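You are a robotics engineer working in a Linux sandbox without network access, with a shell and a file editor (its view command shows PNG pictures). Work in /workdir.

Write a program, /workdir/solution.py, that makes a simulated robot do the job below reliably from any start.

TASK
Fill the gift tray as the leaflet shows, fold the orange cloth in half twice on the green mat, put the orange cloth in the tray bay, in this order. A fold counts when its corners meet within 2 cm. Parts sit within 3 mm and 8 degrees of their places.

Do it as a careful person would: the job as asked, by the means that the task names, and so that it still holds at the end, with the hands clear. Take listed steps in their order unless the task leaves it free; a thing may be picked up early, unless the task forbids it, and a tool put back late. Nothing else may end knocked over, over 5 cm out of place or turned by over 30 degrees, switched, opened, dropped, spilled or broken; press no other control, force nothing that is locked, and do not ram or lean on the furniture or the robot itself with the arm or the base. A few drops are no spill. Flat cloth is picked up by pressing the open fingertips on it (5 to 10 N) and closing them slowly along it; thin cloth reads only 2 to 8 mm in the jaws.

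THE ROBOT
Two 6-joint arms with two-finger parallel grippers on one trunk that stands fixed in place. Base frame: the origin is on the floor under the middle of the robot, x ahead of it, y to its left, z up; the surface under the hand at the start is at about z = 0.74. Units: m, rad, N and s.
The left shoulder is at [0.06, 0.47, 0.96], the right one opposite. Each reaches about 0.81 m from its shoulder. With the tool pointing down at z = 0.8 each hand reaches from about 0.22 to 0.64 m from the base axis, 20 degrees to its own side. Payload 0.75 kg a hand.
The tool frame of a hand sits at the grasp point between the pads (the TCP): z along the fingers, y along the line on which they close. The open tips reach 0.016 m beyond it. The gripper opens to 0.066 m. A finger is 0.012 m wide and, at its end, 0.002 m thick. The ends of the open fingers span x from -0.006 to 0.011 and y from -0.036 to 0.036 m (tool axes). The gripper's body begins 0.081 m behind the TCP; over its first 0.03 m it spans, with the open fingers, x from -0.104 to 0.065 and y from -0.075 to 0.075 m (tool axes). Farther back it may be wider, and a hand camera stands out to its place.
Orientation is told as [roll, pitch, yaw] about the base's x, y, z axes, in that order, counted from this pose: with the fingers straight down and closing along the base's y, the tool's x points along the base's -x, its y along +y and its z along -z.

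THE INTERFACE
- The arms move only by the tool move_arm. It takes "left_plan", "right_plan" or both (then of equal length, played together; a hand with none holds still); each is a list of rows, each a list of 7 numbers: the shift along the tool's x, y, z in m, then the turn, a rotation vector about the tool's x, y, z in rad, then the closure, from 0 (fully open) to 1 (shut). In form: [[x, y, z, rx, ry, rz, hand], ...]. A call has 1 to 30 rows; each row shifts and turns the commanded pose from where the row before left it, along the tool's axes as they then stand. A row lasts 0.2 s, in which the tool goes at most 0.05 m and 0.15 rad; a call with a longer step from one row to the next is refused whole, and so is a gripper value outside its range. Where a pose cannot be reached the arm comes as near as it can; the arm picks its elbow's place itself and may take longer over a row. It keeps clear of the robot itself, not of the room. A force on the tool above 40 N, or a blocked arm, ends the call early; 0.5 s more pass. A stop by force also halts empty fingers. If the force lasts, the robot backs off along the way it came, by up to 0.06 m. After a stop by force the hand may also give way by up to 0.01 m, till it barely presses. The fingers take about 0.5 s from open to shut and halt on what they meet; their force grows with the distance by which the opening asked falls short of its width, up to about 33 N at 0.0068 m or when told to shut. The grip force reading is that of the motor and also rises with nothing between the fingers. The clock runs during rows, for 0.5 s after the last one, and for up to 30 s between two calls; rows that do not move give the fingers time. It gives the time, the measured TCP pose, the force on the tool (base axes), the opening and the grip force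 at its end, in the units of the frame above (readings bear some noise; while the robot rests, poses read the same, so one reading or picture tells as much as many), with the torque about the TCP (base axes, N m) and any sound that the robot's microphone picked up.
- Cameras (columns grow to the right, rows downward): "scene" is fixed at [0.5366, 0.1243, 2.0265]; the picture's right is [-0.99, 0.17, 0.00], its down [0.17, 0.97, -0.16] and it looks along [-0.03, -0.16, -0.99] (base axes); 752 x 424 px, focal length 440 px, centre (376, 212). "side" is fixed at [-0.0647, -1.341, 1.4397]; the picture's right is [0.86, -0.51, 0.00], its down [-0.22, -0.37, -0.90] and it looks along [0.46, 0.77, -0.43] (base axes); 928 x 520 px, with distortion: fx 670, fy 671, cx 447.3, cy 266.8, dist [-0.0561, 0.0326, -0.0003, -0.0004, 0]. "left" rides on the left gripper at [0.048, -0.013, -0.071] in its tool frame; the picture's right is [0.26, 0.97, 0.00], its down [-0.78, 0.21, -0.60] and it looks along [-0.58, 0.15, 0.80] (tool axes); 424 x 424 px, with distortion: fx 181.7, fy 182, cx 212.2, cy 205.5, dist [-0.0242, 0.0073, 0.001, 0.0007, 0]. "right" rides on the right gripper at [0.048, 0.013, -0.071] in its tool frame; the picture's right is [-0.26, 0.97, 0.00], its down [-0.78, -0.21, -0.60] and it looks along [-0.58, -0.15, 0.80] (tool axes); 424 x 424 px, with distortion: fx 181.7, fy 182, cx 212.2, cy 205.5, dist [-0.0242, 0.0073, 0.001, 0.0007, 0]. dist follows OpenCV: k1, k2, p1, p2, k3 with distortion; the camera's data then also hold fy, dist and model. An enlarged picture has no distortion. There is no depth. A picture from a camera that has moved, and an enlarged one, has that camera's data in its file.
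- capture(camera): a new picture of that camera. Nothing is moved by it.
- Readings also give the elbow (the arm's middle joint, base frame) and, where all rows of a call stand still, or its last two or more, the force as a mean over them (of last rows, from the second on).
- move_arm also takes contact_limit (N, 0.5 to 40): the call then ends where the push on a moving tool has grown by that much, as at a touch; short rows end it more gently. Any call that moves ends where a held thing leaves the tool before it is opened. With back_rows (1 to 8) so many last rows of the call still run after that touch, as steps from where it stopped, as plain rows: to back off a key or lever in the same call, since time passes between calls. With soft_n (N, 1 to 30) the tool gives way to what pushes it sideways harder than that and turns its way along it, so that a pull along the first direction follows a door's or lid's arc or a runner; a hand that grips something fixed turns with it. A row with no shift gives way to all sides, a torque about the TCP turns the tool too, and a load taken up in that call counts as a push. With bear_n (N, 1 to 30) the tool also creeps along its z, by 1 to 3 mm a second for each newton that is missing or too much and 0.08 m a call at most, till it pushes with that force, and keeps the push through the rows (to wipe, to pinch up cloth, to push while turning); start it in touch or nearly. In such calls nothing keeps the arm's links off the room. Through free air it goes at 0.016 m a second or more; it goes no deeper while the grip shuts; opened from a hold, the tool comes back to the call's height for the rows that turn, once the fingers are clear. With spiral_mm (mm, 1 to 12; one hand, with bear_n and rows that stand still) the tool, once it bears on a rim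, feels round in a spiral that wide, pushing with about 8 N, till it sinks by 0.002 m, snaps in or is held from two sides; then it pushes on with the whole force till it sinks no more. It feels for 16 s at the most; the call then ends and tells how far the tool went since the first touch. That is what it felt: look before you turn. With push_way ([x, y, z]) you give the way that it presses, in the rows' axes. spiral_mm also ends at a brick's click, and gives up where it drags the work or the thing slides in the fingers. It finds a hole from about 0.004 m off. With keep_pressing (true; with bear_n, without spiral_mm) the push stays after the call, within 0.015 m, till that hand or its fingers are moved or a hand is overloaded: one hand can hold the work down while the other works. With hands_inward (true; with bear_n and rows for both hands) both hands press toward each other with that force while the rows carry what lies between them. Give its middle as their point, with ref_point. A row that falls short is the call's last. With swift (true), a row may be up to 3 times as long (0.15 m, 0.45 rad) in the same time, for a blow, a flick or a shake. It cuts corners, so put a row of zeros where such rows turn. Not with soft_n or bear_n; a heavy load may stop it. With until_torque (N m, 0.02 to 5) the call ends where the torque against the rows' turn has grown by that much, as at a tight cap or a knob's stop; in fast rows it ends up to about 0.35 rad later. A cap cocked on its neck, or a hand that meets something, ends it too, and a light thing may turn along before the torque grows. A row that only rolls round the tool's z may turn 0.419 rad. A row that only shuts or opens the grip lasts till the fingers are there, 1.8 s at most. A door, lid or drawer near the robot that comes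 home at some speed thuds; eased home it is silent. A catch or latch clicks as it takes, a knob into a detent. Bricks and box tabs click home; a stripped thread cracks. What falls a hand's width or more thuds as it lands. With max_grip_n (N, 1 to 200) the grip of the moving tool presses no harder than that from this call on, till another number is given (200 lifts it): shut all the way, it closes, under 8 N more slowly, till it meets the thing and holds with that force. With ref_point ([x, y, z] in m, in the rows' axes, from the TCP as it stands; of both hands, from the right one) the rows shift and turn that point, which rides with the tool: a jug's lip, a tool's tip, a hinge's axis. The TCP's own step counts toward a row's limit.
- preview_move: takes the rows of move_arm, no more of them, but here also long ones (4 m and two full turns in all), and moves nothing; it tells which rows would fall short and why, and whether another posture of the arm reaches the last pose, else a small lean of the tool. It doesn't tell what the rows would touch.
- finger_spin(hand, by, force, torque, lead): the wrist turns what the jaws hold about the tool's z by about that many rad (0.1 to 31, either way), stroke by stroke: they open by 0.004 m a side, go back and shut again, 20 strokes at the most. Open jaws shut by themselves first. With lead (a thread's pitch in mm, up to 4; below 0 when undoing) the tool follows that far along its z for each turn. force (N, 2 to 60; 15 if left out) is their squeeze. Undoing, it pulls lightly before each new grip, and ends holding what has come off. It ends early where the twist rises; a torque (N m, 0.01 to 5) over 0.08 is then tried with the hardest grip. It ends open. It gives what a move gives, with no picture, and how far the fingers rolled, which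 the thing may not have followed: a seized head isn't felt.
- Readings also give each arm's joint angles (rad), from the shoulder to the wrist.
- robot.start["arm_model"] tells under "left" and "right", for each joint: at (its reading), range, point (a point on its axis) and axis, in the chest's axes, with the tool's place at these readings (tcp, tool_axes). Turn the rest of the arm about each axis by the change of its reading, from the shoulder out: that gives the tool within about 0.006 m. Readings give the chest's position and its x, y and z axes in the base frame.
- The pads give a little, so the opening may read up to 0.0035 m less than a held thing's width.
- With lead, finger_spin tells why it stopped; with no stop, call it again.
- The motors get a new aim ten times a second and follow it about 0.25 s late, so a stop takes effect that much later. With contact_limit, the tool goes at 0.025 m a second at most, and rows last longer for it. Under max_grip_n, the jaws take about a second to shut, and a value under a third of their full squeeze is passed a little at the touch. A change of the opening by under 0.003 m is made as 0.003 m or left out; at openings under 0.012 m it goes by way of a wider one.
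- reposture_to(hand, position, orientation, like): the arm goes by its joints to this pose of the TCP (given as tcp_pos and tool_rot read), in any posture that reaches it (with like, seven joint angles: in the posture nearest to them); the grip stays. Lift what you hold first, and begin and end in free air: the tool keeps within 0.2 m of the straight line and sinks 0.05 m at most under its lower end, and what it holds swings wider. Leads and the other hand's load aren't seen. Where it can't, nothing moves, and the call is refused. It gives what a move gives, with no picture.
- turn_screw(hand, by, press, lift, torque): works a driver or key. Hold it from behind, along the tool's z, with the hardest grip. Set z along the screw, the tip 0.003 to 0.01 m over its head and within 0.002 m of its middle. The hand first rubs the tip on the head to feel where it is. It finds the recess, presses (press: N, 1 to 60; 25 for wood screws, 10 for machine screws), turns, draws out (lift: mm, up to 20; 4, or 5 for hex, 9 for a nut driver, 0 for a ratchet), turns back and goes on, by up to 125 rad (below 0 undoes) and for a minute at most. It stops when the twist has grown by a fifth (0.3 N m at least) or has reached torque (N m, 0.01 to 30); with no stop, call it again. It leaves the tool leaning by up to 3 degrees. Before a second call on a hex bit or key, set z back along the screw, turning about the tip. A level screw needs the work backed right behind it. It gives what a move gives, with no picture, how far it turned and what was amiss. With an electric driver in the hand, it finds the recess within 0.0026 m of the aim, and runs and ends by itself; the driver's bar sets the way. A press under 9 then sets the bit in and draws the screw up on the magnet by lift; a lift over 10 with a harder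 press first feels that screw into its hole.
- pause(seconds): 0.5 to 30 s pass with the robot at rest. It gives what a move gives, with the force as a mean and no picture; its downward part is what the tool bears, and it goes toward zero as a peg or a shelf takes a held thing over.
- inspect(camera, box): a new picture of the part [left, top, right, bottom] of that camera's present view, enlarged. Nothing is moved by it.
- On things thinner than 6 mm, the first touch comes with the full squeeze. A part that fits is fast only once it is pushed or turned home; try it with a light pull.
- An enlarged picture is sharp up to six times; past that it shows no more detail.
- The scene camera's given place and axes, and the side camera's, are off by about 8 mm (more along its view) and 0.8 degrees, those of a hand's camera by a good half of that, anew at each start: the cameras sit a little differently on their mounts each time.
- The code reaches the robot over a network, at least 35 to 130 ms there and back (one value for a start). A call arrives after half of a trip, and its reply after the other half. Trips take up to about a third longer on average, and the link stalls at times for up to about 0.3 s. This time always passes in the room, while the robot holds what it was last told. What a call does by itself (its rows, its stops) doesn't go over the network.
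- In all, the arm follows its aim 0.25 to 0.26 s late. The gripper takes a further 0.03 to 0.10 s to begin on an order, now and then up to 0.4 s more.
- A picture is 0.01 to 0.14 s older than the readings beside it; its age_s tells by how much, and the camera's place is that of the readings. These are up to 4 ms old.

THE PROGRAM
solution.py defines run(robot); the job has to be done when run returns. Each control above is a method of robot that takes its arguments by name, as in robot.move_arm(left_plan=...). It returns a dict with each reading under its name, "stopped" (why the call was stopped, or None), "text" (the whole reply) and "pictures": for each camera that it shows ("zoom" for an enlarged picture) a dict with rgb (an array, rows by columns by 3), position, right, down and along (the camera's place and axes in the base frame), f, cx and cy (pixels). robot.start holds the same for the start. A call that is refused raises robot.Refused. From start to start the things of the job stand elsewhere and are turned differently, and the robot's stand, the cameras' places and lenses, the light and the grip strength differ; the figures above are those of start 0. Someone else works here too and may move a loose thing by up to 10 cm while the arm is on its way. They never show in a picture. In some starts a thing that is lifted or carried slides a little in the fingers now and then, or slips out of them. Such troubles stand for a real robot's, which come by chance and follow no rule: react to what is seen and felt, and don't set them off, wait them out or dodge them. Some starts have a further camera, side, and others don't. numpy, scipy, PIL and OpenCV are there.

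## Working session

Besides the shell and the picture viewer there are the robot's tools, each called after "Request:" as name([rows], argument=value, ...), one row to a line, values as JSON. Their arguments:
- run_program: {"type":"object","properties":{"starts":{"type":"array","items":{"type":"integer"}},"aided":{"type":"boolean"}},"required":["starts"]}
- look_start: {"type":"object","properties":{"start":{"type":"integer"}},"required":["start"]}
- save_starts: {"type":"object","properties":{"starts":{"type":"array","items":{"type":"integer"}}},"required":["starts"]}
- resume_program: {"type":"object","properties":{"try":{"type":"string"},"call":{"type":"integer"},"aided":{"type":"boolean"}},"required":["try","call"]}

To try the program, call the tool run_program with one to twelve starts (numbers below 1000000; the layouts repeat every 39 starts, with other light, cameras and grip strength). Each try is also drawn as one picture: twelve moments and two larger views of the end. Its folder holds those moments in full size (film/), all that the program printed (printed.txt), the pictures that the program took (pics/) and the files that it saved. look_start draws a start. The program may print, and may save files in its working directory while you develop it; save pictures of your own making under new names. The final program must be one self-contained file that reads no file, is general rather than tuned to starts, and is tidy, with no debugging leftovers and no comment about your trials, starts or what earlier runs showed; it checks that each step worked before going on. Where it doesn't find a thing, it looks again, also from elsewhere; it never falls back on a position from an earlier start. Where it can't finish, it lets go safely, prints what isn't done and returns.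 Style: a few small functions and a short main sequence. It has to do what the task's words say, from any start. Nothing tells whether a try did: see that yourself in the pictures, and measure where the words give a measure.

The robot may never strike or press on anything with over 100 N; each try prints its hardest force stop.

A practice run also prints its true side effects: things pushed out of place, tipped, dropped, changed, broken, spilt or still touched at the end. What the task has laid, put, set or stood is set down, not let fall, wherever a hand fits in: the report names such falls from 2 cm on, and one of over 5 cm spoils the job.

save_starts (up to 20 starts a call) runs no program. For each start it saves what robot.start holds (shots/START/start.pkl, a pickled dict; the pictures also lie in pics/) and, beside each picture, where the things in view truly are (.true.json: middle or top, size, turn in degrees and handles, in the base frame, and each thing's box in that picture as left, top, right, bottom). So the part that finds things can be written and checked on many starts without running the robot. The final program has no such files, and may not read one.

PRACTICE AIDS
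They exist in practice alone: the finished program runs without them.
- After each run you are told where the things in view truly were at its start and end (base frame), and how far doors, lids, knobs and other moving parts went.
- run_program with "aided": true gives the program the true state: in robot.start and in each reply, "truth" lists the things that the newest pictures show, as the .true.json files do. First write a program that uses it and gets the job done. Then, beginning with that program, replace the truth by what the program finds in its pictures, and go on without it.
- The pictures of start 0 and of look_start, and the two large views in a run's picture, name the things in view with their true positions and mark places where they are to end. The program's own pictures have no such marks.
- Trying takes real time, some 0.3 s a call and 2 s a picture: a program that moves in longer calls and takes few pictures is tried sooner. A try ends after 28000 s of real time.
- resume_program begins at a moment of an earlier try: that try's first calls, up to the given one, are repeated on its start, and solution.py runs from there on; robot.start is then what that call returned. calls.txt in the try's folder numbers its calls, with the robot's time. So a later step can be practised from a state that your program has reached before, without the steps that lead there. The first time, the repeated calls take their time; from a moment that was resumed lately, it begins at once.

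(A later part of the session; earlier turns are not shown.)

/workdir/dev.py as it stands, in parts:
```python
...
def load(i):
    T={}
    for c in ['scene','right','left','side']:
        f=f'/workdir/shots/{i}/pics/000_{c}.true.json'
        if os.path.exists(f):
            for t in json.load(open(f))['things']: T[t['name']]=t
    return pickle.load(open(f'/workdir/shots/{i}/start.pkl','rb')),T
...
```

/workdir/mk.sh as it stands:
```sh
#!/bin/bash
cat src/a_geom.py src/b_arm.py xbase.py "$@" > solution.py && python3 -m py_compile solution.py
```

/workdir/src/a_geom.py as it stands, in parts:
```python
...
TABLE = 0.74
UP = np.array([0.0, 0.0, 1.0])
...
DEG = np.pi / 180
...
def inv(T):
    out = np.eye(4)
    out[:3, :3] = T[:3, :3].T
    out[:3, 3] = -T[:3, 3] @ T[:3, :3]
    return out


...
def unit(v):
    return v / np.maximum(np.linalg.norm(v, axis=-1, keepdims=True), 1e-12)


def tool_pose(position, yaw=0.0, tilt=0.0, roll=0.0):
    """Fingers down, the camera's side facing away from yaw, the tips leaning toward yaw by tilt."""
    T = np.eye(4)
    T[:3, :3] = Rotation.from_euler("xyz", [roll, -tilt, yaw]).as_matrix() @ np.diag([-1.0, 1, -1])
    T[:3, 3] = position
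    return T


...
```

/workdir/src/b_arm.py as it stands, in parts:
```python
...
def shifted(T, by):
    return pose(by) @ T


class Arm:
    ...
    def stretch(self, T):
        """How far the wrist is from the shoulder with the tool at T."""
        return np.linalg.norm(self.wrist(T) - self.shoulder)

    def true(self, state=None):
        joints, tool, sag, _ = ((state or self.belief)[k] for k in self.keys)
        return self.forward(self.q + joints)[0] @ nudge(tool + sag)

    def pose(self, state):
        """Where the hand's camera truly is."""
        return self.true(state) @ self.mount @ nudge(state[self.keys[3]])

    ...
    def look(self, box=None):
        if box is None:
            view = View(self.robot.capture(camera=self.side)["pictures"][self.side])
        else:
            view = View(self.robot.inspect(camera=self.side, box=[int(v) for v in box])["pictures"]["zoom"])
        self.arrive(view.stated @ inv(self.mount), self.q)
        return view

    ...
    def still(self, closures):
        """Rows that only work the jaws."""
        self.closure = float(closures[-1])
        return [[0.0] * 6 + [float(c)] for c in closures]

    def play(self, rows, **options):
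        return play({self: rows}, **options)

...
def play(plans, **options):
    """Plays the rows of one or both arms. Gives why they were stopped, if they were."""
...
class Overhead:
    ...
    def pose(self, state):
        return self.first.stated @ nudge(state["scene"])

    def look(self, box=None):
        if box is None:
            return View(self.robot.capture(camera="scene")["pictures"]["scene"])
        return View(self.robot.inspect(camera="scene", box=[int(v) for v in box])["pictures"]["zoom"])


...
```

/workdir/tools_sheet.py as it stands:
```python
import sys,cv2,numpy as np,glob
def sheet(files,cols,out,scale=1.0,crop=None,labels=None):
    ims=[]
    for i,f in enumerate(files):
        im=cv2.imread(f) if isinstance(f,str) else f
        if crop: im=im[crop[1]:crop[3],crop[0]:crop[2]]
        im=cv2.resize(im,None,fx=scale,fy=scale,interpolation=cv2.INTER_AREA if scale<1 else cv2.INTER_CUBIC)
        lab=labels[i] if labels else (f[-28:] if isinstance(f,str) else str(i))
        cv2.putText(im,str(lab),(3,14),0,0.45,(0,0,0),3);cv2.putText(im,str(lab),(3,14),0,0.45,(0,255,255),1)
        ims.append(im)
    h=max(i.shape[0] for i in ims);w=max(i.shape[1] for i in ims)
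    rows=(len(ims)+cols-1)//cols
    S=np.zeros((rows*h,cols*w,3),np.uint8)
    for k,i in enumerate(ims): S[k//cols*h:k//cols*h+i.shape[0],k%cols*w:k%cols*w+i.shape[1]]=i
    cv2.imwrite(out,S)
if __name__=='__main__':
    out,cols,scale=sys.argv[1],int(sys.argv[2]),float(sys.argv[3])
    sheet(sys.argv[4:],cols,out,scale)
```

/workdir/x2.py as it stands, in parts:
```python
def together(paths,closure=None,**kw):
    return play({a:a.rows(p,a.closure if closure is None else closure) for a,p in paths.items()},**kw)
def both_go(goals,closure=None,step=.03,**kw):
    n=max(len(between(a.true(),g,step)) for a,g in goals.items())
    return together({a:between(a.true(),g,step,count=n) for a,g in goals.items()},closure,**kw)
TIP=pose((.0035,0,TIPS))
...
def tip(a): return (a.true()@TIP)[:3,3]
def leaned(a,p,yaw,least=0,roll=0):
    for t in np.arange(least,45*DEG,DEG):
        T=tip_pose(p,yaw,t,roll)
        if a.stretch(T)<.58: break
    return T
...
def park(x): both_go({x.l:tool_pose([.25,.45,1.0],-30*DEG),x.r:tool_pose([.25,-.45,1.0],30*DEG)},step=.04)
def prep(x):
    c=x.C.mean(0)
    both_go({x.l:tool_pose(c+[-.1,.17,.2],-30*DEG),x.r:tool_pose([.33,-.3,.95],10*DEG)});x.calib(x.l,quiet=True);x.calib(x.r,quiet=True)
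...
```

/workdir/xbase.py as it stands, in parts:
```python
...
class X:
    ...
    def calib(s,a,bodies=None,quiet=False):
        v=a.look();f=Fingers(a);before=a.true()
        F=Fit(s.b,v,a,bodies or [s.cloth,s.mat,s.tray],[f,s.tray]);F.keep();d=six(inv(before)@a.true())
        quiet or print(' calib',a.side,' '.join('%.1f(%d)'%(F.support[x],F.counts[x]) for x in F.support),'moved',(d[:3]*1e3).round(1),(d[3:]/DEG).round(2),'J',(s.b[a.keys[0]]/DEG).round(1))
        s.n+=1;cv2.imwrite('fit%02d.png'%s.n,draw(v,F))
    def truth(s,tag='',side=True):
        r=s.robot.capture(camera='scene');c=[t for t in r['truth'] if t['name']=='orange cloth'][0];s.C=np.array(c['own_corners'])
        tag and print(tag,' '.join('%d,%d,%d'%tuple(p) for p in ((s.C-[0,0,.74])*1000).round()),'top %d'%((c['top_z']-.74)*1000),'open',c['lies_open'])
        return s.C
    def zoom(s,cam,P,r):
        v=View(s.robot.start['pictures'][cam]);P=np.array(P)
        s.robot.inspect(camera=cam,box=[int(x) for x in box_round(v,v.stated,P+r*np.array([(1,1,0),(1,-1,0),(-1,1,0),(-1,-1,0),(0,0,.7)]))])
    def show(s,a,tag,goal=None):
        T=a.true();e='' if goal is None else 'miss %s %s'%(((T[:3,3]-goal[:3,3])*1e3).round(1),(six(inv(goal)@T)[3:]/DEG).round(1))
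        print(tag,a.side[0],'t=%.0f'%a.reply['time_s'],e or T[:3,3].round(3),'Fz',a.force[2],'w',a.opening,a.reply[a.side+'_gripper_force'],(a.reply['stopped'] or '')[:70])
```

View /workdir/runs/017_start34/prof.png

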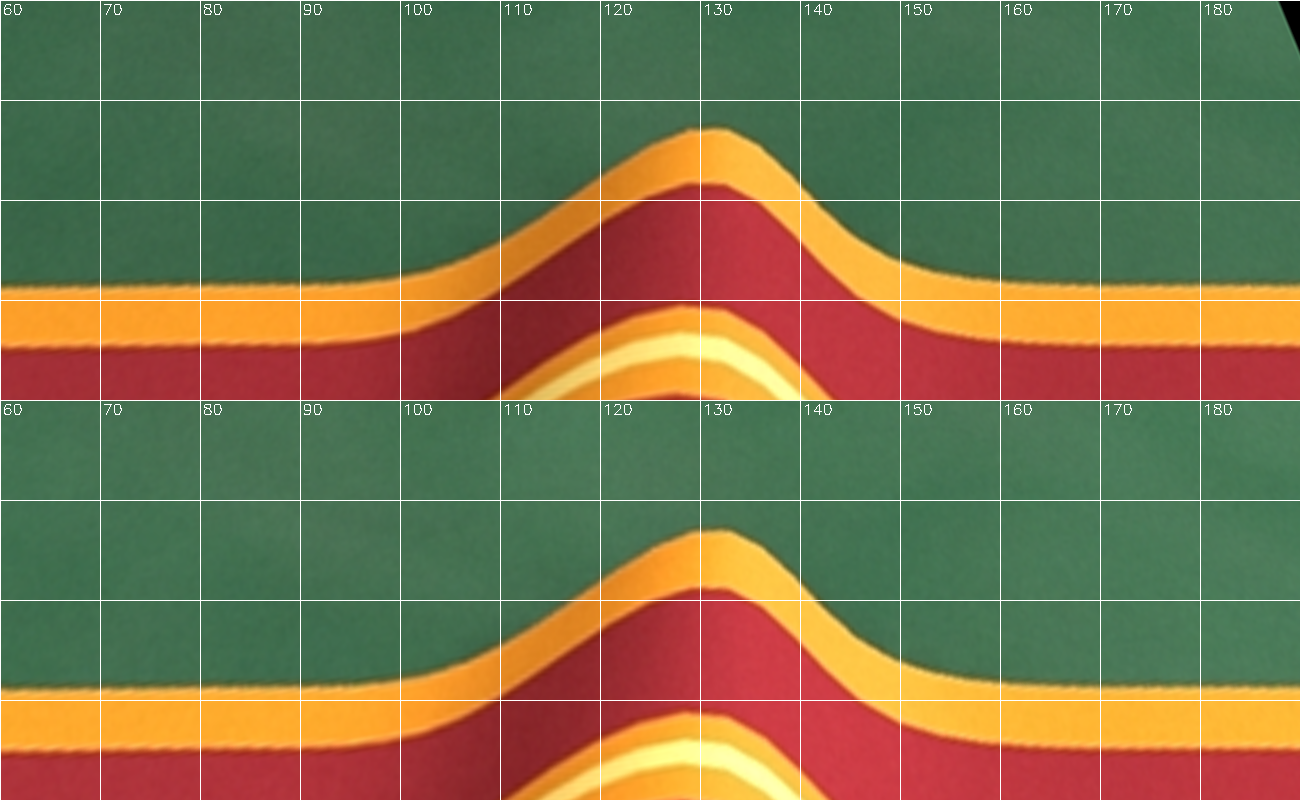

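```bash
cd /workdir && cat sh.py dev.py x6r.py && python3 - <<'E'
import json,glob,pickle
for i in range(40):
    s=pickle.load(open(f'shots/{i}/start.pkl','rb'))
    print(i,'side' in s['pictures'],end='; ')
t=json.load(open(glob.glob('shots/30/pics/*scene.true.json')[0]))
t=t if isinstance(t,list) else t.get('things',t)
print([x for x in t if 'cloth' in x['name']])
import numpy as np
m=s['arm_model']['left'];print(m['range'],m['point'],m['tcp'])
E
```

```text
import sys
from tools_sheet import *
run=sys.argv[1];h=int(sys.argv[2]);cols=int(sys.argv[3]);sel=sys.argv[4] if len(sys.argv)>4 else ':'
if run=='-': run=sorted(glob.glob('runs/*'))[-1][5:8]
fs=[]
for d in sorted(glob.glob(f'runs/{run}*')):
    z=sorted(glob.glob(d+'/pics/*zoom.png'))
    if ',' in sel: fs+=[z[i] for i in eval(sel) if -len(z)<=i<len(z)]
    else: fs+=eval('z[%s]'%sel)
ims=[]
for f in fs:
    i=cv2.imread(f);k=min(h/i.shape[0],1.45*h/i.shape[1]);ims.append(cv2.resize(i,None,fx=k,fy=k,interpolation=cv2.INTER_AREA))
sheet(ims,cols,'tmp/a.png',1,labels=[f[9:].replace('/pics','').replace('_zoom.png','') for f in fs]);print(len(fs))
import json,pickle,numpy as np,cv2,glob,os
from tools_sheet import sheet
def load(i):
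    T={}
    for c in ['scene','right','left','side']:
        f=f'/workdir/shots/{i}/pics/000_{c}.true.json'
        if os.path.exists(f):
            for t in json.load(open(f))['things']: T[t['name']]=t
    return pickle.load(open(f'/workdir/shots/{i}/start.pkl','rb')),T
def pic(f):
    p=json.load(open(f.replace('.png','.json')))
    for k in ['position','right','down','along','dist']:
        if k in p: p[k]=np.array(p[k],float)
    p['rgb']=cv2.imread(f)[:,:,::-1].copy()
    return p
def proj(p,P):
    d=np.asarray(P,float)-p['position']
    z=d@p['along'];x=(d@p['right'])/z;y=(d@p['down'])/z
    if 'dist' in p:
        k1,k2,p1,p2,k3=p['dist'];r=x*x+y*y;g=1+r*(k1+r*(k2+r*k3))
        x,y=x*g+2*p1*x*y+p2*(r+2*x*x),y*g+p1*(r+2*y*y)+2*p2*x*y
    return np.stack([p['cx']+p['f']*x,p['cy']+p.get('fy',p['f'])*y],-1)
def rect(p,o,u,v,w,h):
    U,V=np.meshgrid(np.arange(w),np.arange(h))
    uv=proj(p,np.asarray(o)+U[...,None]*np.asarray(u)+V[...,None]*np.asarray(v)).astype(np.float32)
    return cv2.remap(p['rgb'][:,:,::-1].copy(),uv[...,0]-.5,uv[...,1]-.5,cv2.INTER_CUBIC)
def ws(G): return ' '.join('%.1f/%.0f'%(a.opening*1e3,a.reply[a.side+'_gripper_force']) for a in G)
def down(x,G,g0):
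    both_go({a:shifted(g,UP*.04) for a,g in G.items()},g0)
    both_go({a:shifted(g,UP*.012) for a,g in G.items()},step=.015)
    both_go({a:shifted(g,UP*.002) for a,g in G.items()},step=.004)
def close(G,g,n,**kw):
    play({a:a.still(np.linspace(a.closure,g,n+1)[1:]) for a in G},**kw)
def test(x,G,kind):
    down(x,G,0)
    if kind=='slow':
        close(G,0,4,bear_n=6);close(G,1,30,bear_n=6)
    if kind=='light':
        close(G,0,6,bear_n=2);close(G,1,12,bear_n=2)
    if kind=='hard':
        close(G,0,4,bear_n=14);close(G,1,12,bear_n=14)
    if kind=='two':
        close(G,0,4,bear_n=6);close(G,.5,6,bear_n=6);H={a:a.true() for a in G}
        both_go({a:shifted(H[a],UP*.008) for a in G},step=.004);x.zoom('side',tip(x.r),.05)
        both_go({a:shifted(H[a],UP*.001) for a in G},step=.004)
        close(G,.5,3,bear_n=5);close(G,1,6,bear_n=5)
    if kind=='retry':
        close(G,0,4,bear_n=6);close(G,.85,10,bear_n=6);H={a:a.true() for a in G}
        both_go({a:shifted(H[a],UP*.025) for a in G},step=.008);close(G,.4,2);x.zoom('side',tip(x.r)-UP*.02,.05)
        both_go({a:shifted(H[a],UP*.003) for a in G},step=.006);close(G,1,6)
    F=[a.force[2] for a in G];w=ws(G);x.zoom('side',tip(x.r),.05)
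    both_go({a:shifted(a.true(),UP*.04) for a in G},step=.015);print('RESULT',kind,'Fz',F,w,'->',ws(G));x.zoom('side',tip(x.r)-UP*.03,.05)
    both_go({a:shifted(G[a],UP*.008) for a in G},step=.015);close(G,.5,2);both_go({a:shifted(G[a],UP*.08) for a in G})
def run(robot):
    x=X(robot);prep(x);l,r=x.l,x.r
    V={30:['two','light','slow'],20:['retry','hard','two'],2:['light','retry','slow'],15:['slow','two','hard']}[x.id]
    for k,kind in enumerate(V):
        C=x.truth();u=unit(C[2]-C[1]+C[3]-C[0]);v=np.cross(UP,u);yaw=np.arctan2(u[1],u[0])
        L,R=[((C[0]+C[3])/2,(C[1]+C[2])/2),(C[0]+u*.057,C[1]+u*.057),(C[3]-u*.057,C[2]-u*.057)][k]
        G={l:leaned(l,L-v*.028,yaw-90*DEG,0),r:leaned(r,R+v*.028,yaw+90*DEG,0)}
        both_go({a:shifted(g,UP*.07) for a,g in G.items()},0)
        if k==0:
            for a in G: x.calib(a,quiet=True)
        test(x,G,kind)
0 True; 1 True; 2 True; 3 True; 4 True; 5 True; 6 True; 7 True; 8 True; 9 True; 10 True; 11 True; 12 True; 13 True; 14 True; 15 True; 16 True; 17 True; 18 True; 19 True; 20 True; 21 True; 22 True; 23 True; 24 True; 25 True; 26 True; 27 True; 28 True; 29 True; 30 True; 31 True; 32 True; 33 True; 34 True; 35 True; 36 True; 37 True; 38 True; 39 True; [{'name': 'orange cloth', 'centre': [0.439, 0.009, 0.742], 'corners': [[0.621, -0.144, 0.74], [0.596, 0.185, 0.74], [0.257, 0.16, 0.74], [0.282, -0.168, 0.74]], 'top_z': 0.757, 'own_corners': [[0.257, 0.16, 0.74], [0.282, -0.168, 0.74], [0.621, -0.144, 0.74], [0.596, 0.185, 0.74]], 'lies_open': 1.0, 'box': [223, 176, 376, 328]}]
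[[-3.05433, 3.05433], [-1.81514, 1.22173], [0.0, 0.0], [0.03491, 3.10669], [-3.05433, 3.05433], [-1.8326, 2.19911], [-3.05433, 3.05433]] [[0.06, 0.47, -0.048], [0.06, 0.47, 0.0], [0.06, 0.47, 0.0], [0.1741, 0.3088, 0.2335], [0.2894, 0.1458, 0.221], [0.347, 0.0643, 0.2148], [0.3462, 0.0657, 0.1101]] [0.3455, 0.0669, 0.0151]
```

```bash
cd /workdir && cat > x8.py <<'E'
def ws(G): return ' '.join('%.1f'%(a.opening*1e3) for a in G)
def down(x,G,g0):
    both_go({a:shifted(g,UP*.012) for a,g in G.items()},g0,step=.015)
    both_go({a:shifted(g,UP*.002) for a,g in G.items()},step=.004)
def close(G,g,n,**kw):
    play({a:a.still(np.linspace(a.closure,g,n+1)[1:]) for a in G},**kw)
def axes(C):
    u=unit(C[2]-C[1]+C[3]-C[0]);return u,np.cross(UP,u),np.arctan2(u[1],u[0])
def toward(a,p,yaw,lean=None,least=0,lim=.58):
    """tip at p, closing axis by yaw, leaning toward `lean` (heading) just enough to reach"""
    p=np.array(p,float)
    if lean is None: lean=np.arctan2(*(p-a.shoulder)[1::-1])
    for t in np.arange(least,55*DEG,DEG):
        R=pose(rotvec=-t*np.array([-np.sin(lean),np.cos(lean),0]))
        T=pose(p)@R@tool_pose((0,0,0),yaw)@inv(TIP)
        if a.stretch(T)<lim: break
    return T
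def ridge_pinch(x,off=0.,inset=.028,f=5):
    l,r=x.l,x.r;C=x.truth('start');u,v,yaw=axes(C)
    G={l:leaned(l,(C[2]+C[3])/2-u*inset+v*off,yaw),r:leaned(r,(C[0]+C[1])/2+u*inset+v*off,yaw)}
    both_go({a:shifted(g,UP*.09) for a,g in G.items()},0)
    for a in G: x.calib(a,quiet=True)
    down(x,G,0)
    close(G,0,4,bear_n=f);x.truth('pressed');x.zoom('side',C.mean(0),.17)
    close(G,.3,6,bear_n=f);r.look([106,106,318,318])
    close(G,1,12,bear_n=f)
    for a in G: x.show(a,'shut',G[a])
    C=x.truth('shut');r.look([106,106,318,318]);x.zoom('side',C.mean(0),.17)
    print('lengths near',[round(1e3*abs((C[i]-tip(r))@v)) for i in (0,1)],'far',[round(1e3*abs((C[i]-tip(l))@v)) for i in (3,2)])
    return G,yaw
def hang_lay(x,yaw,turn,centre,half,way=-1,H=.17,L=.155):
    """spine direction goes from yaw to turn; left hand at +spine end"""
    l,r=x.l,x.r;sg={l:1,r:-1};G=[l,r]
    both_go({a:shifted(a.true(),UP*.08) for a in G},step=.02)
    c0=(tip(l)+tip(r))/2
    def at(a,c,ang,h,half=half):
        d=np.array([np.cos(ang),np.sin(ang),0]);return toward(a,np.r_[c[:2],TABLE+h]+sg[a]*half*d,ang)
    n=way*np.array([np.sin(turn),-np.cos(turn),0]);centre=np.r_[centre,0]
    start=centre-n*.02
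    both_go({a:at(a,c0,yaw,H+.01) for a in G},step=.02)
    k=max(3,int(abs(turn-yaw)/.1))
    together({a:[at(a,c0+(start-c0)*t,yaw+(turn-yaw)*t,H+.01) for t in np.linspace(0,1,k+1)[1:]] for a in G})
    both_go({a:at(a,start,turn,H) for a in G})
    x.truth('hung');x.zoom('side',np.r_[centre[:2],.78],.17);print('held',ws(G))
    both_go({a:at(a,centre+n*.075,turn,.075) for a in G},step=.015);x.zoom('side',np.r_[centre[:2],.74],.17)
    both_go({a:at(a,centre+n*L,turn,.008) for a in G},step=.015)
    for a in G: x.show(a,'laid',at(a,centre+n*L,turn,.008))
    play({a:a.still([.85,.7]) for a in G})
    both_go({a:at(a,centre+n*(L+.035),turn,.012) for a in G},step=.01)
    both_go({a:at(a,centre+n*(L+.025),turn,.1) for a in G});park(x)
    C=x.truth('folded');c=np.r_[(centre+n*.07)[:2],.74];x.zoom('scene',c,.19);x.zoom('side',c,.17)
    return C
E
cat > x8r.py <<'E'
def run(robot):
    x=X(robot);prep(x)
    off={30:0,20:0,2:.005,15:.008}[x.id]
    G,yaw=ridge_pinch(x,off)
    if min(a.opening for a in G)<.0005: return
    C=hang_lay(x,yaw,np.pi/2,[.47,.02],.14)
    print('gaps',((C[0]-C[1])*1e3).round(),((C[3]-C[2])*1e3).round())
E
./mk.sh x2.py x8.py x8r.py
```

```text
(no output)
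```

Request:
run_program(starts=[30,20,2,15], aided=true)

```text
start 30: the program ran to its end; ended at 43 s after 34 calls; force stops 0; side effects: none; picture: runs/018_start30/film.png
truly, at the start (base frame, m): incense stand middle [0.526, -0.207, 0.757], turned -169.0 degrees; blue powder jar middle [0.605, -0.418, 0.765], turned 145.0 degrees; brass bell middle [0.572, -0.301, 0.779], turned 139.0 degrees; green powder jar middle [0.358, -0.265, 0.765], turned -14.0 degrees; brass candlestick middle [0.279, -0.298, 0.763], turned -128.0 degrees; white candle middle [0.461, -0.225, 0.765], turned -2.0 degrees; stubby incense stick middle [0.427, -0.302, 0.758], turned 3.0 degrees; orange cloth middle [0.439, 0.009, 0.742], its own corners [[0.257, 0.16, 0.74], [0.282, -0.168, 0.74], [0.621, -0.144, 0.74], [0.596, 0.185, 0.74]], 100% lying open; green mat top [0.547, -0.18, 0.74], turned -90.0 degrees; tray bay top [0.365, -0.485, 0.745], turned -90.0 degrees; red-lined gift tray middle [0.396, -0.485, 0.752], turned -90.0 degrees; leaflet middle [0.768, -0.468, 0.873], turned -82.0 degrees
truly, at the end (base frame, m): incense stand middle [0.526, -0.207, 0.757], turned -169.0 degrees; blue powder jar middle [0.605, -0.418, 0.765], turned 145.0 degrees; brass bell middle [0.572, -0.301, 0.779], turned 139.0 degrees; green powder jar middle [0.358, -0.265, 0.765], turned -14.0 degrees; brass candlestick middle [0.279, -0.298, 0.763], turned -128.0 degrees; white candle middle [0.461, -0.225, 0.765], turned -2.0 degrees; stubby incense stick middle [0.427, -0.302, 0.758], turned 3.0 degrees; orange cloth middle [0.429, -0.055, 0.755], its own corners [[0.411, -0.196, 0.74], [0.429, -0.183, 0.763], [0.534, -0.142, 0.744], [0.448, 0.127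, 0.74]], 39% lying open; green mat top [0.547, -0.18, 0.74], turned -90.0 degrees; tray bay top [0.365, -0.485, 0.745], turned -90.0 degrees; floor fan vanes middle [0.447, 0.684, 0.99], turned to 0.0 degrees (shut 0.0, open 180.0); red-lined gift tray middle [0.396, -0.485, 0.752], turned -90.0 degrees
truly, parts that move: floor fan vanes turns from 0 (shut) to 180 (open) degrees: 0 at the start, 0 to 0 on the way, 0 at the end
start 257,160,0 282,-168,0 621,-144,0 596,185,0 top 17 open 1.0
pressed 257,160,0 281,-168,0 621,-144,0 596,185,0 top 17 open 1.0
shut l t=19 miss [18.1  4.7 27.6] [ 3.  -1.7 -2. ] Fz 2.5 w 0.0381 0.0 
shut r t=19 miss [ -2.4 -11.4  -0.8] [-0.5 -0.3  0.2] Fz 8.4 w 0.0372 0.9 
shut 254,156,0 272,-152,0 612,-149,0 592,188,0 top 16 open 0.99
lengths near [172, 137] far [166, 172]
hung 398,-195,65 473,-216,84 532,-146,0 453,123,2 top 182 open 0.36
held 0.0 1.2
laid l t=32 miss [1.1 1.  2. ] [ 0.1  0.2 -0.1] Fz 3.0 w 0.0 26.5 
laid r t=32 miss [ 3.2 -0.8  1.1] [ 0.4 -0.4 -0.2] Fz 2.3 w 0.0012 33.3 
folded 411,-196,0 429,-183,23 534,-142,4 448,127,0 top 57 open 0.39
gaps [-18. -13. -23.] [-86. 269.  -4.]

start 20: the program ran to its end; ended at 37 s after 34 calls; force stops 0; side effects: none; picture: runs/018_start20/film.png
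truly, at the start (base frame, m): incense stand middle [0.441, -0.216, 0.757], turned 123.0 degrees; blue powder jar middle [0.556, -0.294, 0.765], turned 106.0 degrees; brass bell middle [0.447, -0.288, 0.779], turned -110.0 degrees; green powder jar middle [0.585, -0.22, 0.765], turned -39.0 degrees; brass candlestick middle [0.362, -0.216, 0.763], turned 79.0 degrees; white candle middle [0.36, -0.303, 0.765], turned -97.0 degrees; stubby incense stick middle [0.3, -0.198, 0.758], turned -62.0 degrees; orange cloth middle [0.436, 0.045, 0.742], its own corners [[0.227, 0.156, 0.74], [0.318, -0.161, 0.74], [0.645, -0.068, 0.74], [0.554, 0.25, 0.74]], 100% lying open; green mat top [0.547, -0.18, 0.74], turned -90.0 degrees; tray bay top [0.365, -0.485, 0.745], turned -90.0 degrees; red-lined gift tray middle [0.396, -0.485, 0.752], turned -90.0 degrees
truly, at the end (base frame, m): incense stand middle [0.441, -0.216, 0.757], turned 123.0 degrees; blue powder jar middle [0.556, -0.294, 0.765], turned 106.0 degrees; brass bell middle [0.447, -0.288, 0.779], turned -110.0 degrees; green powder jar middle [0.585, -0.22, 0.765], turned -39.0 degrees; brass candlestick middle [0.362, -0.216, 0.763], turned 79.0 degrees; white candle middle [0.36, -0.303, 0.765], turned -97.0 degrees; stubby incense stick middle [0.3, -0.198, 0.758], turned -62.0 degrees; orange cloth middle [0.371, 0.02, 0.745], its own corners [[0.436, -0.151, 0.74], [0.436, -0.148, 0.74], [0.436, 0.191, 0.758], [0.434, 0.188, 0.741]], 39% lying open; green mat top [0.547, -0.18, 0.74], turned -90.0 degrees; tray bay top [0.365, -0.485, 0.745], turned -90.0 degrees; floor fan vanes middle [0.447, 0.684, 0.99], turned to 0.0 degrees (shut 0.0, open 180.0); red-lined gift tray middle [0.396, -0.485,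 0.752], turned -90.0 degrees
truly, parts that move: floor fan vanes turns from 0 (shut) to 180 (open) degrees: 0 at the start, 0 to 0 on the way, 0 at the end
start 227,156,0 318,-161,0 645,-68,0 554,250,0 top 17 open 1.0
pressed 230,167,0 318,-160,0 646,-69,0 558,254,0 top 9 open 1.0
shut l t=16 miss [9.1 0.1 3.9] [ 0.5 -1.1 -0.4] Fz 9.7 w 0.0018 14.4 
shut r t=16 miss [1.1 0.9 1.5] [-0.  -0.9 -0.2] Fz 9.0 w 0.0016 18.9 
shut 245,121,0 306,-119,0 635,-35,0 571,214,0 top 20 open 0.77
lengths near [126, 122] far [129, 128]
hung 462,-149,43 505,-149,45 491,187,49 466,188,41 top 185 open 0.11
held 1.8 1.8
laid l t=28 miss [ 2.3 -1.7  2.5] [0.3 0.3 0.7] Fz 2.1 w 0.0018 14.1 
laid r t=28 miss [3.  1.1 2.7] [ 0.7 -0.2 -0.5] Fz 3.0 w 0.0018 18.4 
folded 436,-151,0 436,-148,0 436,191,18 434,188,1 top 21 open 0.39
gaps [ 0. -3.  0.] [ -2.  -3. -17.]

start 2: the program ran to its end; ended at 18 s after 18 calls; force stops 0; side effects: gift cloth is still touched; picture: runs/018_start2/film.png
truly, at the start (base frame, m): incense stand middle [0.601, -0.203, 0.757], turned -21.0 degrees; blue powder jar middle [0.372, -0.249, 0.765], turned -67.0 degrees; brass bell middle [0.476, -0.261, 0.779], turned 106.0 degrees; green powder jar middle [0.256, -0.228, 0.765], turned 7.0 degrees; brass candlestick middle [0.311, -0.165, 0.763], turned -98.0 degrees; white candle middle [0.548, -0.214, 0.765], turned -125.0 degrees; stubby incense stick middle [0.307, -0.244, 0.758], turned 132.0 degrees; orange cloth middle [0.407, 0.073, 0.742], its own corners [[0.226, 0.225, 0.74], [0.249, -0.104, 0.74], [0.588, -0.081, 0.74], [0.565, 0.249, 0.74]], 100% lying open; green mat top [0.547, -0.13, 0.74], turned -90.0 degrees; tray bay top [0.365, -0.435, 0.745], turned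 -90.0 degrees; red-lined gift tray middle [0.396, -0.435, 0.752], turned -90.0 degrees
truly, at the end (base frame, m): incense stand middle [0.601, -0.203, 0.757], turned -21.0 degrees; blue powder jar middle [0.372, -0.249, 0.765], turned -67.0 degrees; brass bell middle [0.476, -0.261, 0.779], turned 106.0 degrees; green powder jar middle [0.256, -0.228, 0.765], turned 7.0 degrees; brass candlestick middle [0.311, -0.165, 0.763], turned -98.0 degrees; white candle middle [0.548, -0.214, 0.765], turned -125.0 degrees; stubby incense stick middle [0.307, -0.244, 0.758], turned 132.0 degrees; orange cloth middle [0.416, 0.09, 0.742], its own corners [[0.261, 0.254, 0.74], [0.249, -0.061, 0.74], [0.588, -0.04, 0.74], [0.597, 0.204, 0.744]], 86% lying open; green mat top [0.547, -0.13, 0.74], turned -90.0 degrees; tray bay top [0.365, -0.435, 0.745], turned -90.0 degrees
start 226,225,0 249,-104,0 588,-81,0 565,249,0 top 17 open 1.0
pressed 229,236,0 248,-101,0 587,-83,0 569,251,0 top 9 open 1.0
shut l t=18 miss [ 3.1 -1.9  5.6] [ 0.3 -0.9  0.1] Fz 8.8 w 0.0014 33.0 
shut r t=18 miss [ 4.5  5.7 -0.6] [-1.  -1.1 -0.5] Fz 9.3 w 0.0 25.8 
shut 261,254,0 249,-61,0 588,-40,0 597,204,4 top 23 open 0.86
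lengths near [181, 132] far [115, 127]

start 15: the program ran to its end; ended at 49 s after 34 calls; force stops 0; side effects: none; picture: runs/018_start15/film.png
truly, at the start (base frame, m): incense stand middle [0.546, -0.187, 0.757], turned 12.0 degrees; blue powder jar middle [0.389, -0.192, 0.765], turned -138.0 degrees; brass bell middle [0.647, -0.26, 0.779], turned -146.0 degrees; green powder jar middle [0.542, -0.258, 0.765], turned -66.0 degrees; brass candlestick middle [0.369, -0.274, 0.763], turned 18.0 degrees; white candle middle [0.29, -0.215, 0.765], turned 85.0 degrees; stubby incense stick middle [0.472, -0.289, 0.758], turned -131.0 degrees; orange cloth middle [0.448, 0.077, 0.742], its own corners [[0.265, 0.227, 0.74], [0.292, -0.102, 0.74], [0.631, -0.074, 0.74], [0.603, 0.255, 0.74]], 100% lying open; green mat top [0.597, -0.13, 0.74], turned -90.0 degrees; tray bay top [0.415, -0.435, 0.745], turned -90.0 degrees; red-lined gift tray middle [0.446, -0.435, 0.752], turned -90.0 degrees
truly, at the end (base frame, m): incense stand middle [0.546, -0.187, 0.757], turned 12.0 degrees; blue powder jar middle [0.389, -0.192, 0.765], turned -138.0 degrees; brass bell middle [0.647, -0.26, 0.779], turned -146.0 degrees; green powder jar middle [0.542, -0.258, 0.765], turned -66.0 degrees; brass candlestick middle [0.369, -0.274, 0.763], turned 18.0 degrees; white candle middle [0.29, -0.215, 0.765], turned 85.0 degrees; stubby incense stick middle [0.472, -0.289, 0.758], turned -131.0 degrees; orange cloth middle [0.371, 0.02, 0.746], its own corners [[0.413, -0.152, 0.74], [0.449, -0.146, 0.743], [0.438, 0.191, 0.748], [0.435, 0.187, 0.74]], 39% lying open; green mat top [0.597, -0.13, 0.74], turned -90.0 degrees; tray bay top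 [0.415, -0.435, 0.745], turned -90.0 degrees; red-lined gift tray middle [0.446, -0.435, 0.752], turned -90.0 degrees; floor fan vanes middle [0.497, 0.735, 0.99], turned to 0.0 degrees (shut 0.0, open 180.0)
truly, parts that move: floor fan vanes turns from 0 (shut) to 180 (open) degrees: 0 at the start, 0 to 0 on the way, 0 at the end
start 265,227,0 292,-102,0 631,-74,0 603,255,0 top 17 open 1.0
pressed 269,236,0 292,-102,0 631,-76,0 608,259,0 top 4 open 1.0
shut l t=27 miss [11.   0.8  3.1] [ 0.2 -1.2 -0.4] Fz 9.7 w 0.0019 11.7 
shut r t=27 miss [1.8 1.  1.5] [-0.3 -0.2  0.7] Fz 7.5 w 0.0019 12.7 
shut 278,190,0 293,-57,0 631,-28,0 617,215,0 top 17 open 0.75
lengths near [118, 129] far [116, 127]
hung 482,-147,53 510,-139,35 496,192,56 448,186,62 top 189 open 0.13
held 1.9 1.9
laid l t=40 miss [-0.1 -1.6  4.2] [-0.   0.7  0. ] Fz 3.7 w 0.0019 10.7 
laid r t=40 miss [-1.4  2.7  1.7] [-0.1 -0.7  0.1] Fz 1.3 w 0.0019 12.8 
folded 413,-152,0 449,-146,3 438,191,8 435,187,0 top 23 open 0.39
gaps [-36.  -6.  -3.] [-3. -4. -8.]
```

```bash
cd /workdir && python3 sh.py - 230 8 && ls runs/018_start30/ && grep -n "move_arm" runs/018_start30/calls.txt | cut -c1-200 | head -12
```

```text
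28
calls.txt
film
film.png
fit01.png
fit02.png
fit03.png
fit04.png
pics
printed.txt
solution.py
1:1 2.6 s move_arm
5:5 6.2 s move_arm
8:8 7.6 s move_arm
9:9 13.1 s move_arm
10:10 14.5 s move_arm
13:13 17.6 s move_arm
15:15 19.0 s move_arm
19:19 20.8 s move_arm
20:20 22.6 s move_arm
21:21 26.1 s move_arm
22:22 27.0 s move_arm
25:25 29.9 s move_arm
```

View /workdir/tmp/a.png

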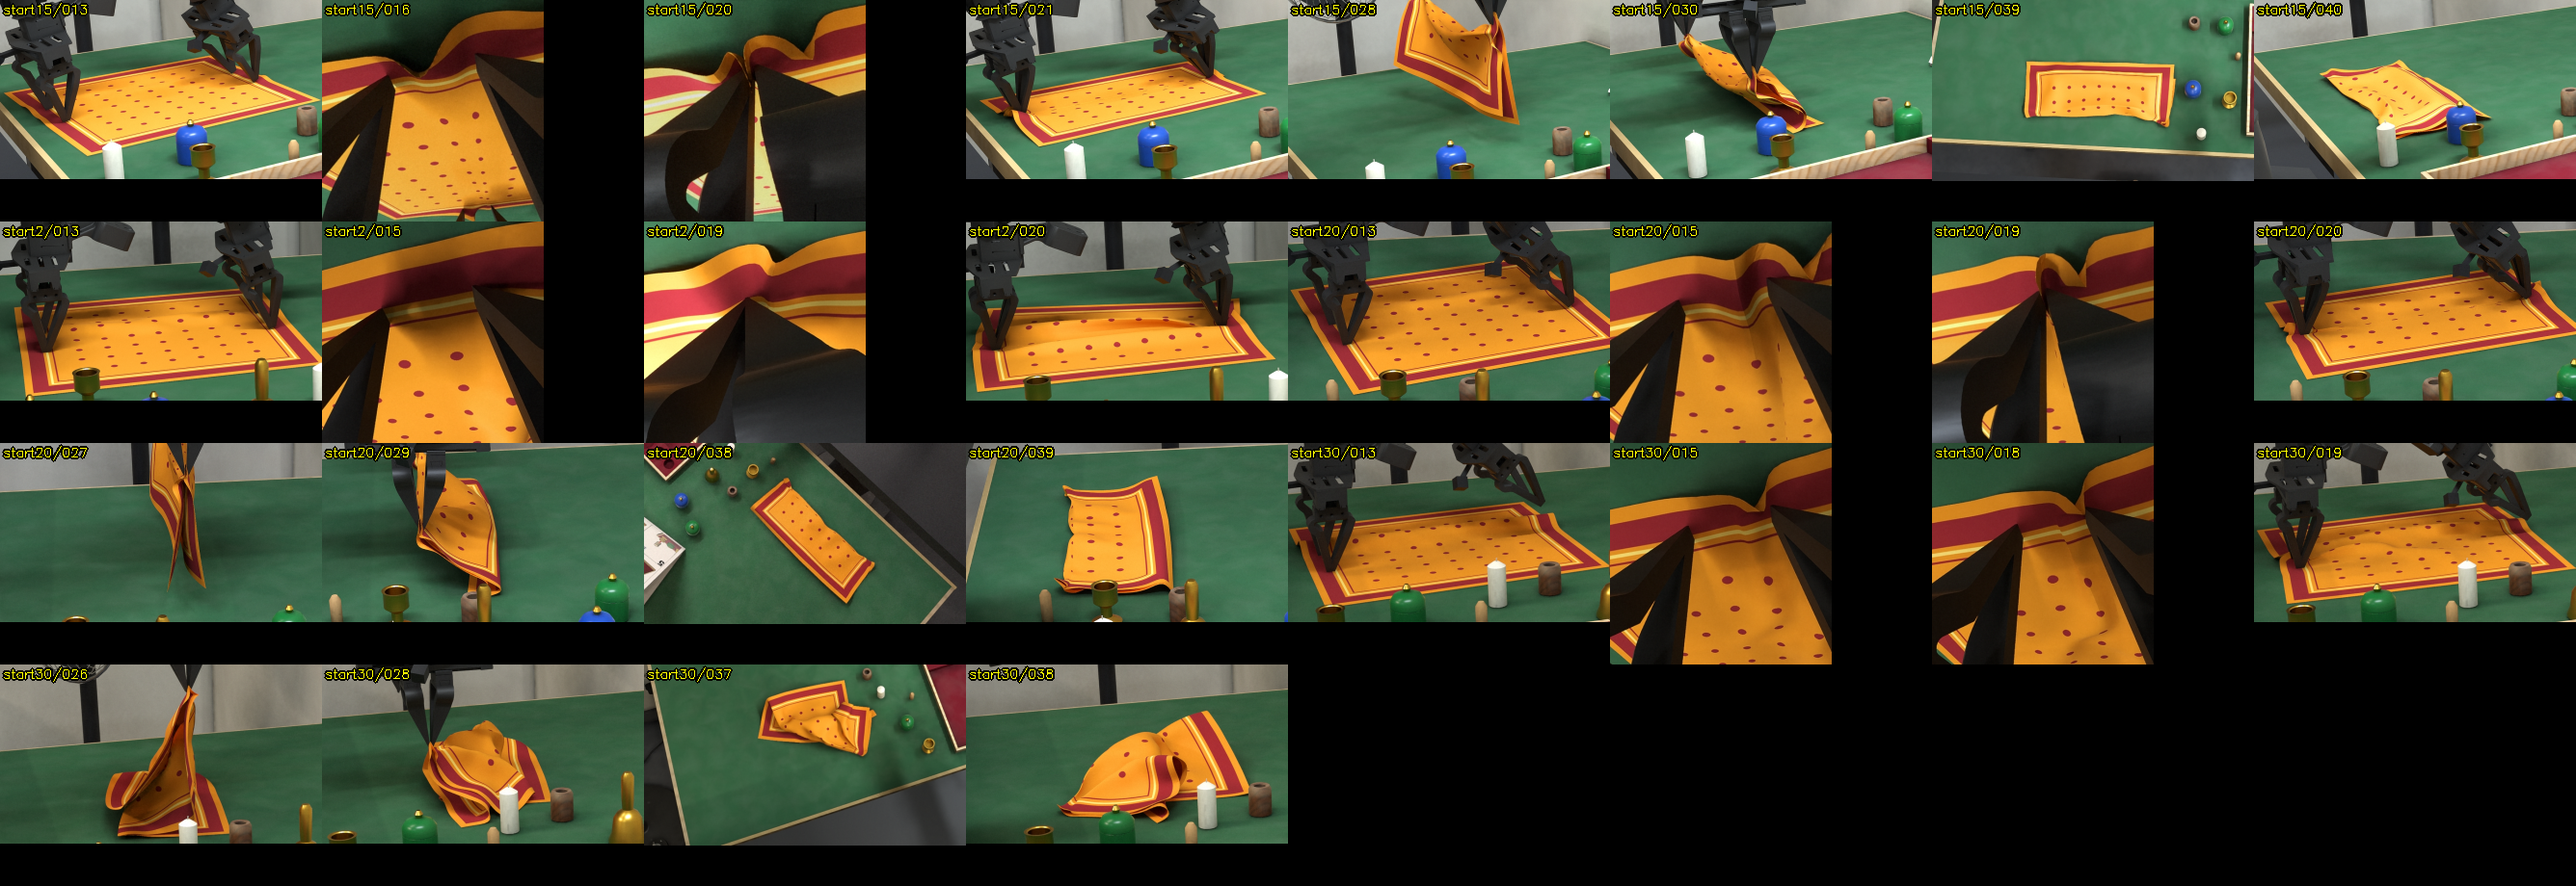

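```bash
cd /workdir && python3 sh.py 018_start15 520 3 "(1,2,3,4,5,7)"
```

```text
6
```

View /workdir/tmp/a.png

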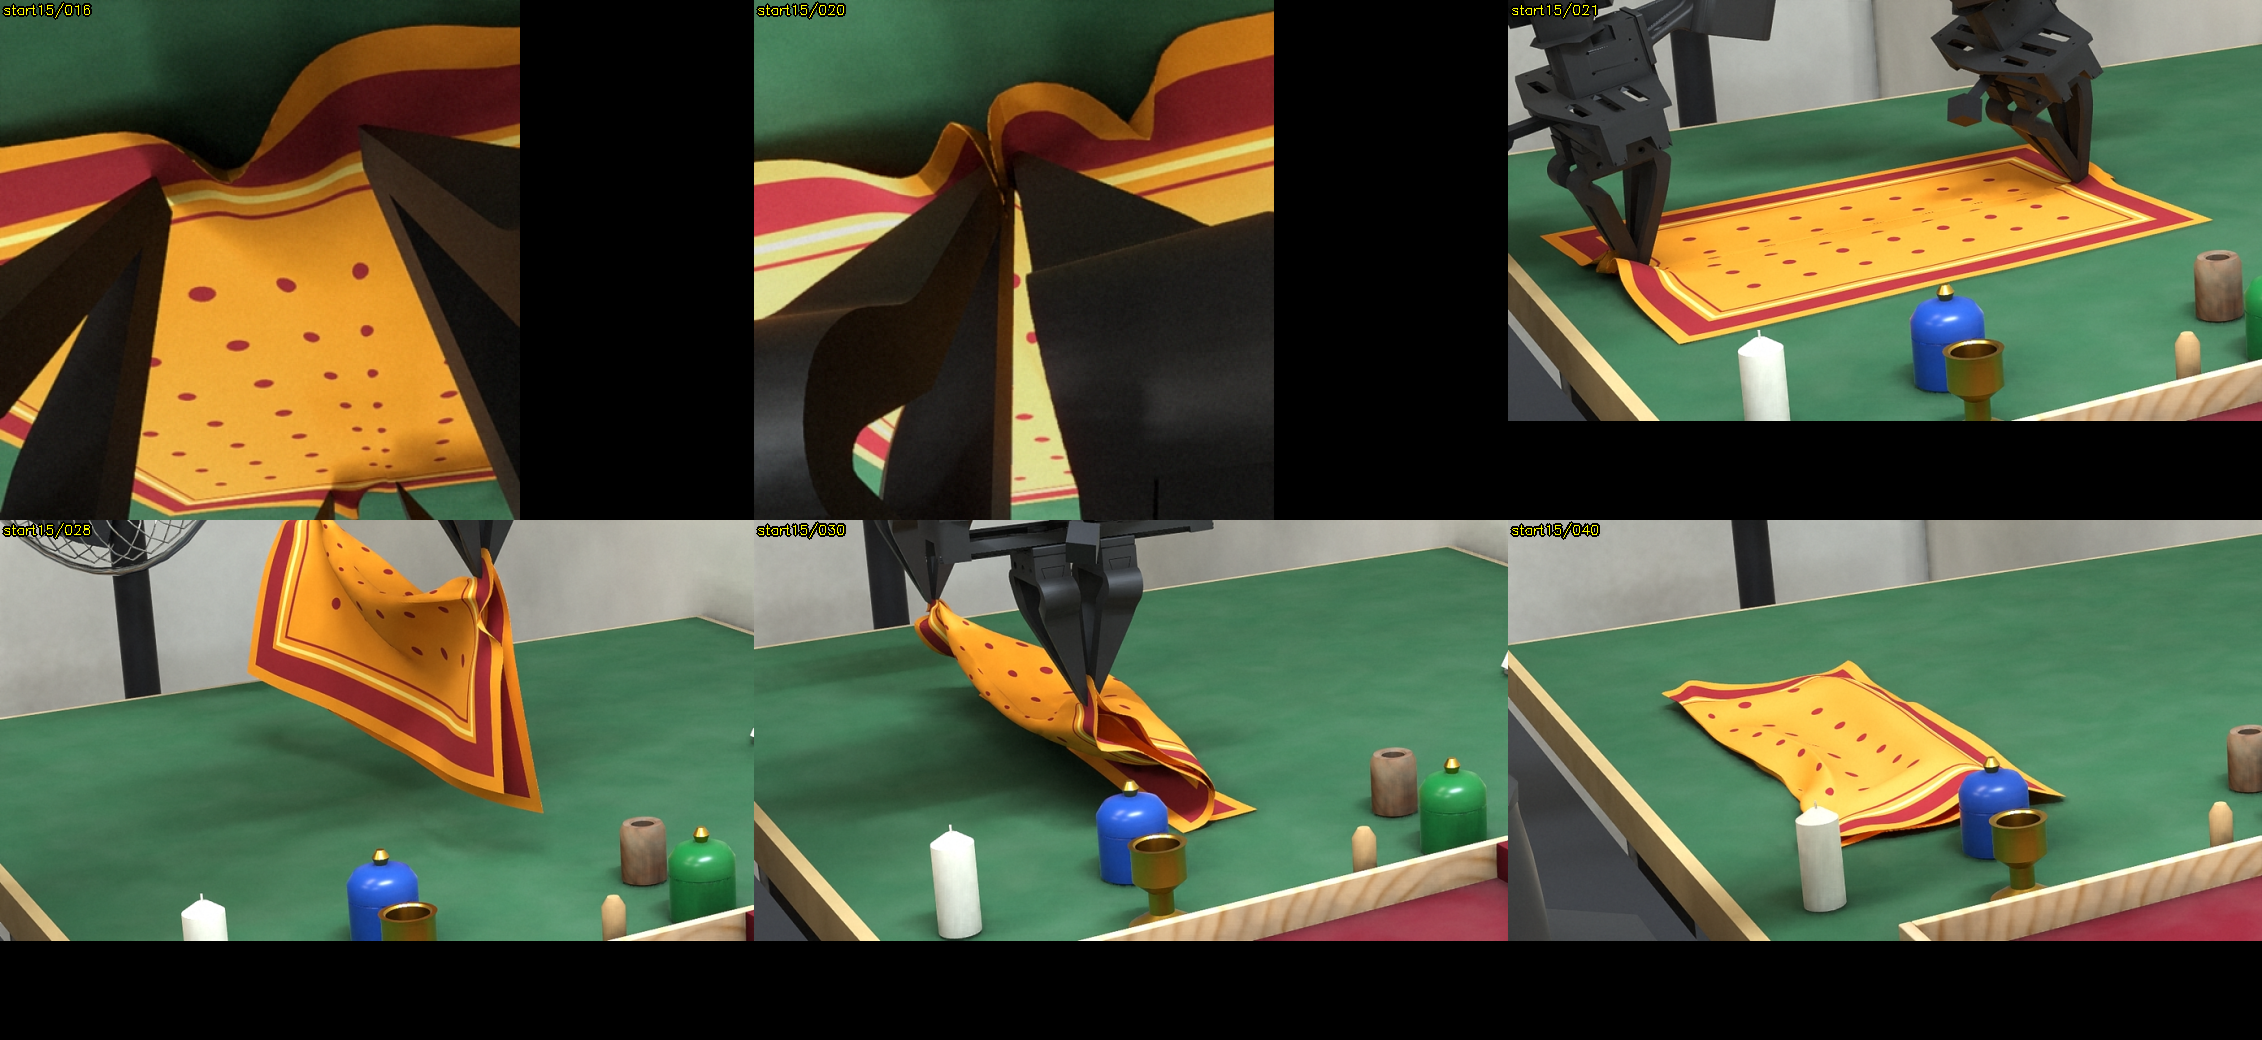

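```bash
cd /workdir && cat > x9r.py <<'E'
def ends(x,off,inset=.028):
    l,r=x.l,x.r;C=x.truth();u,v,yaw=axes(C)
    return {l:leaned(l,(C[2]+C[3])/2-u*inset+v*off,yaw),r:leaned(r,(C[0]+C[1])/2+u*inset+v*off,yaw)},yaw
def report(x,tag):
    l,r=x.l,x.r;C=x.truth(tag);u,v,yaw=axes(C)
    print('   w',ws([r,l]),'near',[round(1e3*abs((C[i]-tip(r))@v)) for i in (0,1)],'far',[round(1e3*abs((C[i]-tip(l))@v)) for i in (3,2)])
    x.zoom('side',C.mean(0),.16)
def run(robot):
    x=X(robot);prep(x);l,r=x.l,x.r
    kind={5:'straddle',20:'walk',2:'walk2',15:'light'}[x.id]
    G,yaw=ends(x,.035)
    both_go({a:shifted(g,UP*.09) for a,g in G.items()},0)
    for a in G: x.calib(a,quiet=True)
    down(x,G,0);f=5
    if kind=='light':
        report(x,'down');close(G,.4,6);report(x,'.4');close(G,1,8);report(x,'shut');r.look([106,106,318,318])
    elif kind=='straddle':
        close(G,0,4,bear_n=f);report(x,'pressed');close(G,.4,6,bear_n=f);report(x,'.4');close(G,1,8,bear_n=f);report(x,'shut');r.look([106,106,318,318])
    else:
        close(G,0,4,bear_n=f);close(G,.35 if kind=='walk' else .6,6,bear_n=f);report(x,'seed')
        both_go({a:shifted(G[a],UP*.006) for a in G});close(G,0,3)
        both_go({a:shifted(G[a],UP*.05) for a in G})
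        G,yaw=ends(x,0);down(x,G,0);close(G,0,4,bear_n=f);report(x,'pressed');close(G,1,12,bear_n=f);report(x,'shut');r.look([106,106,318,318])
    if min(a.opening for a in G)<.0005: return
    C=hang_lay(x,yaw,np.pi/2,[.47,.02],.14)
    print('gaps',((C[0]-C[1])*1e3).round(),((C[3]-C[2])*1e3).round())
E
./mk.sh x2.py x8.py x9r.py
```

```text
(no output)
```

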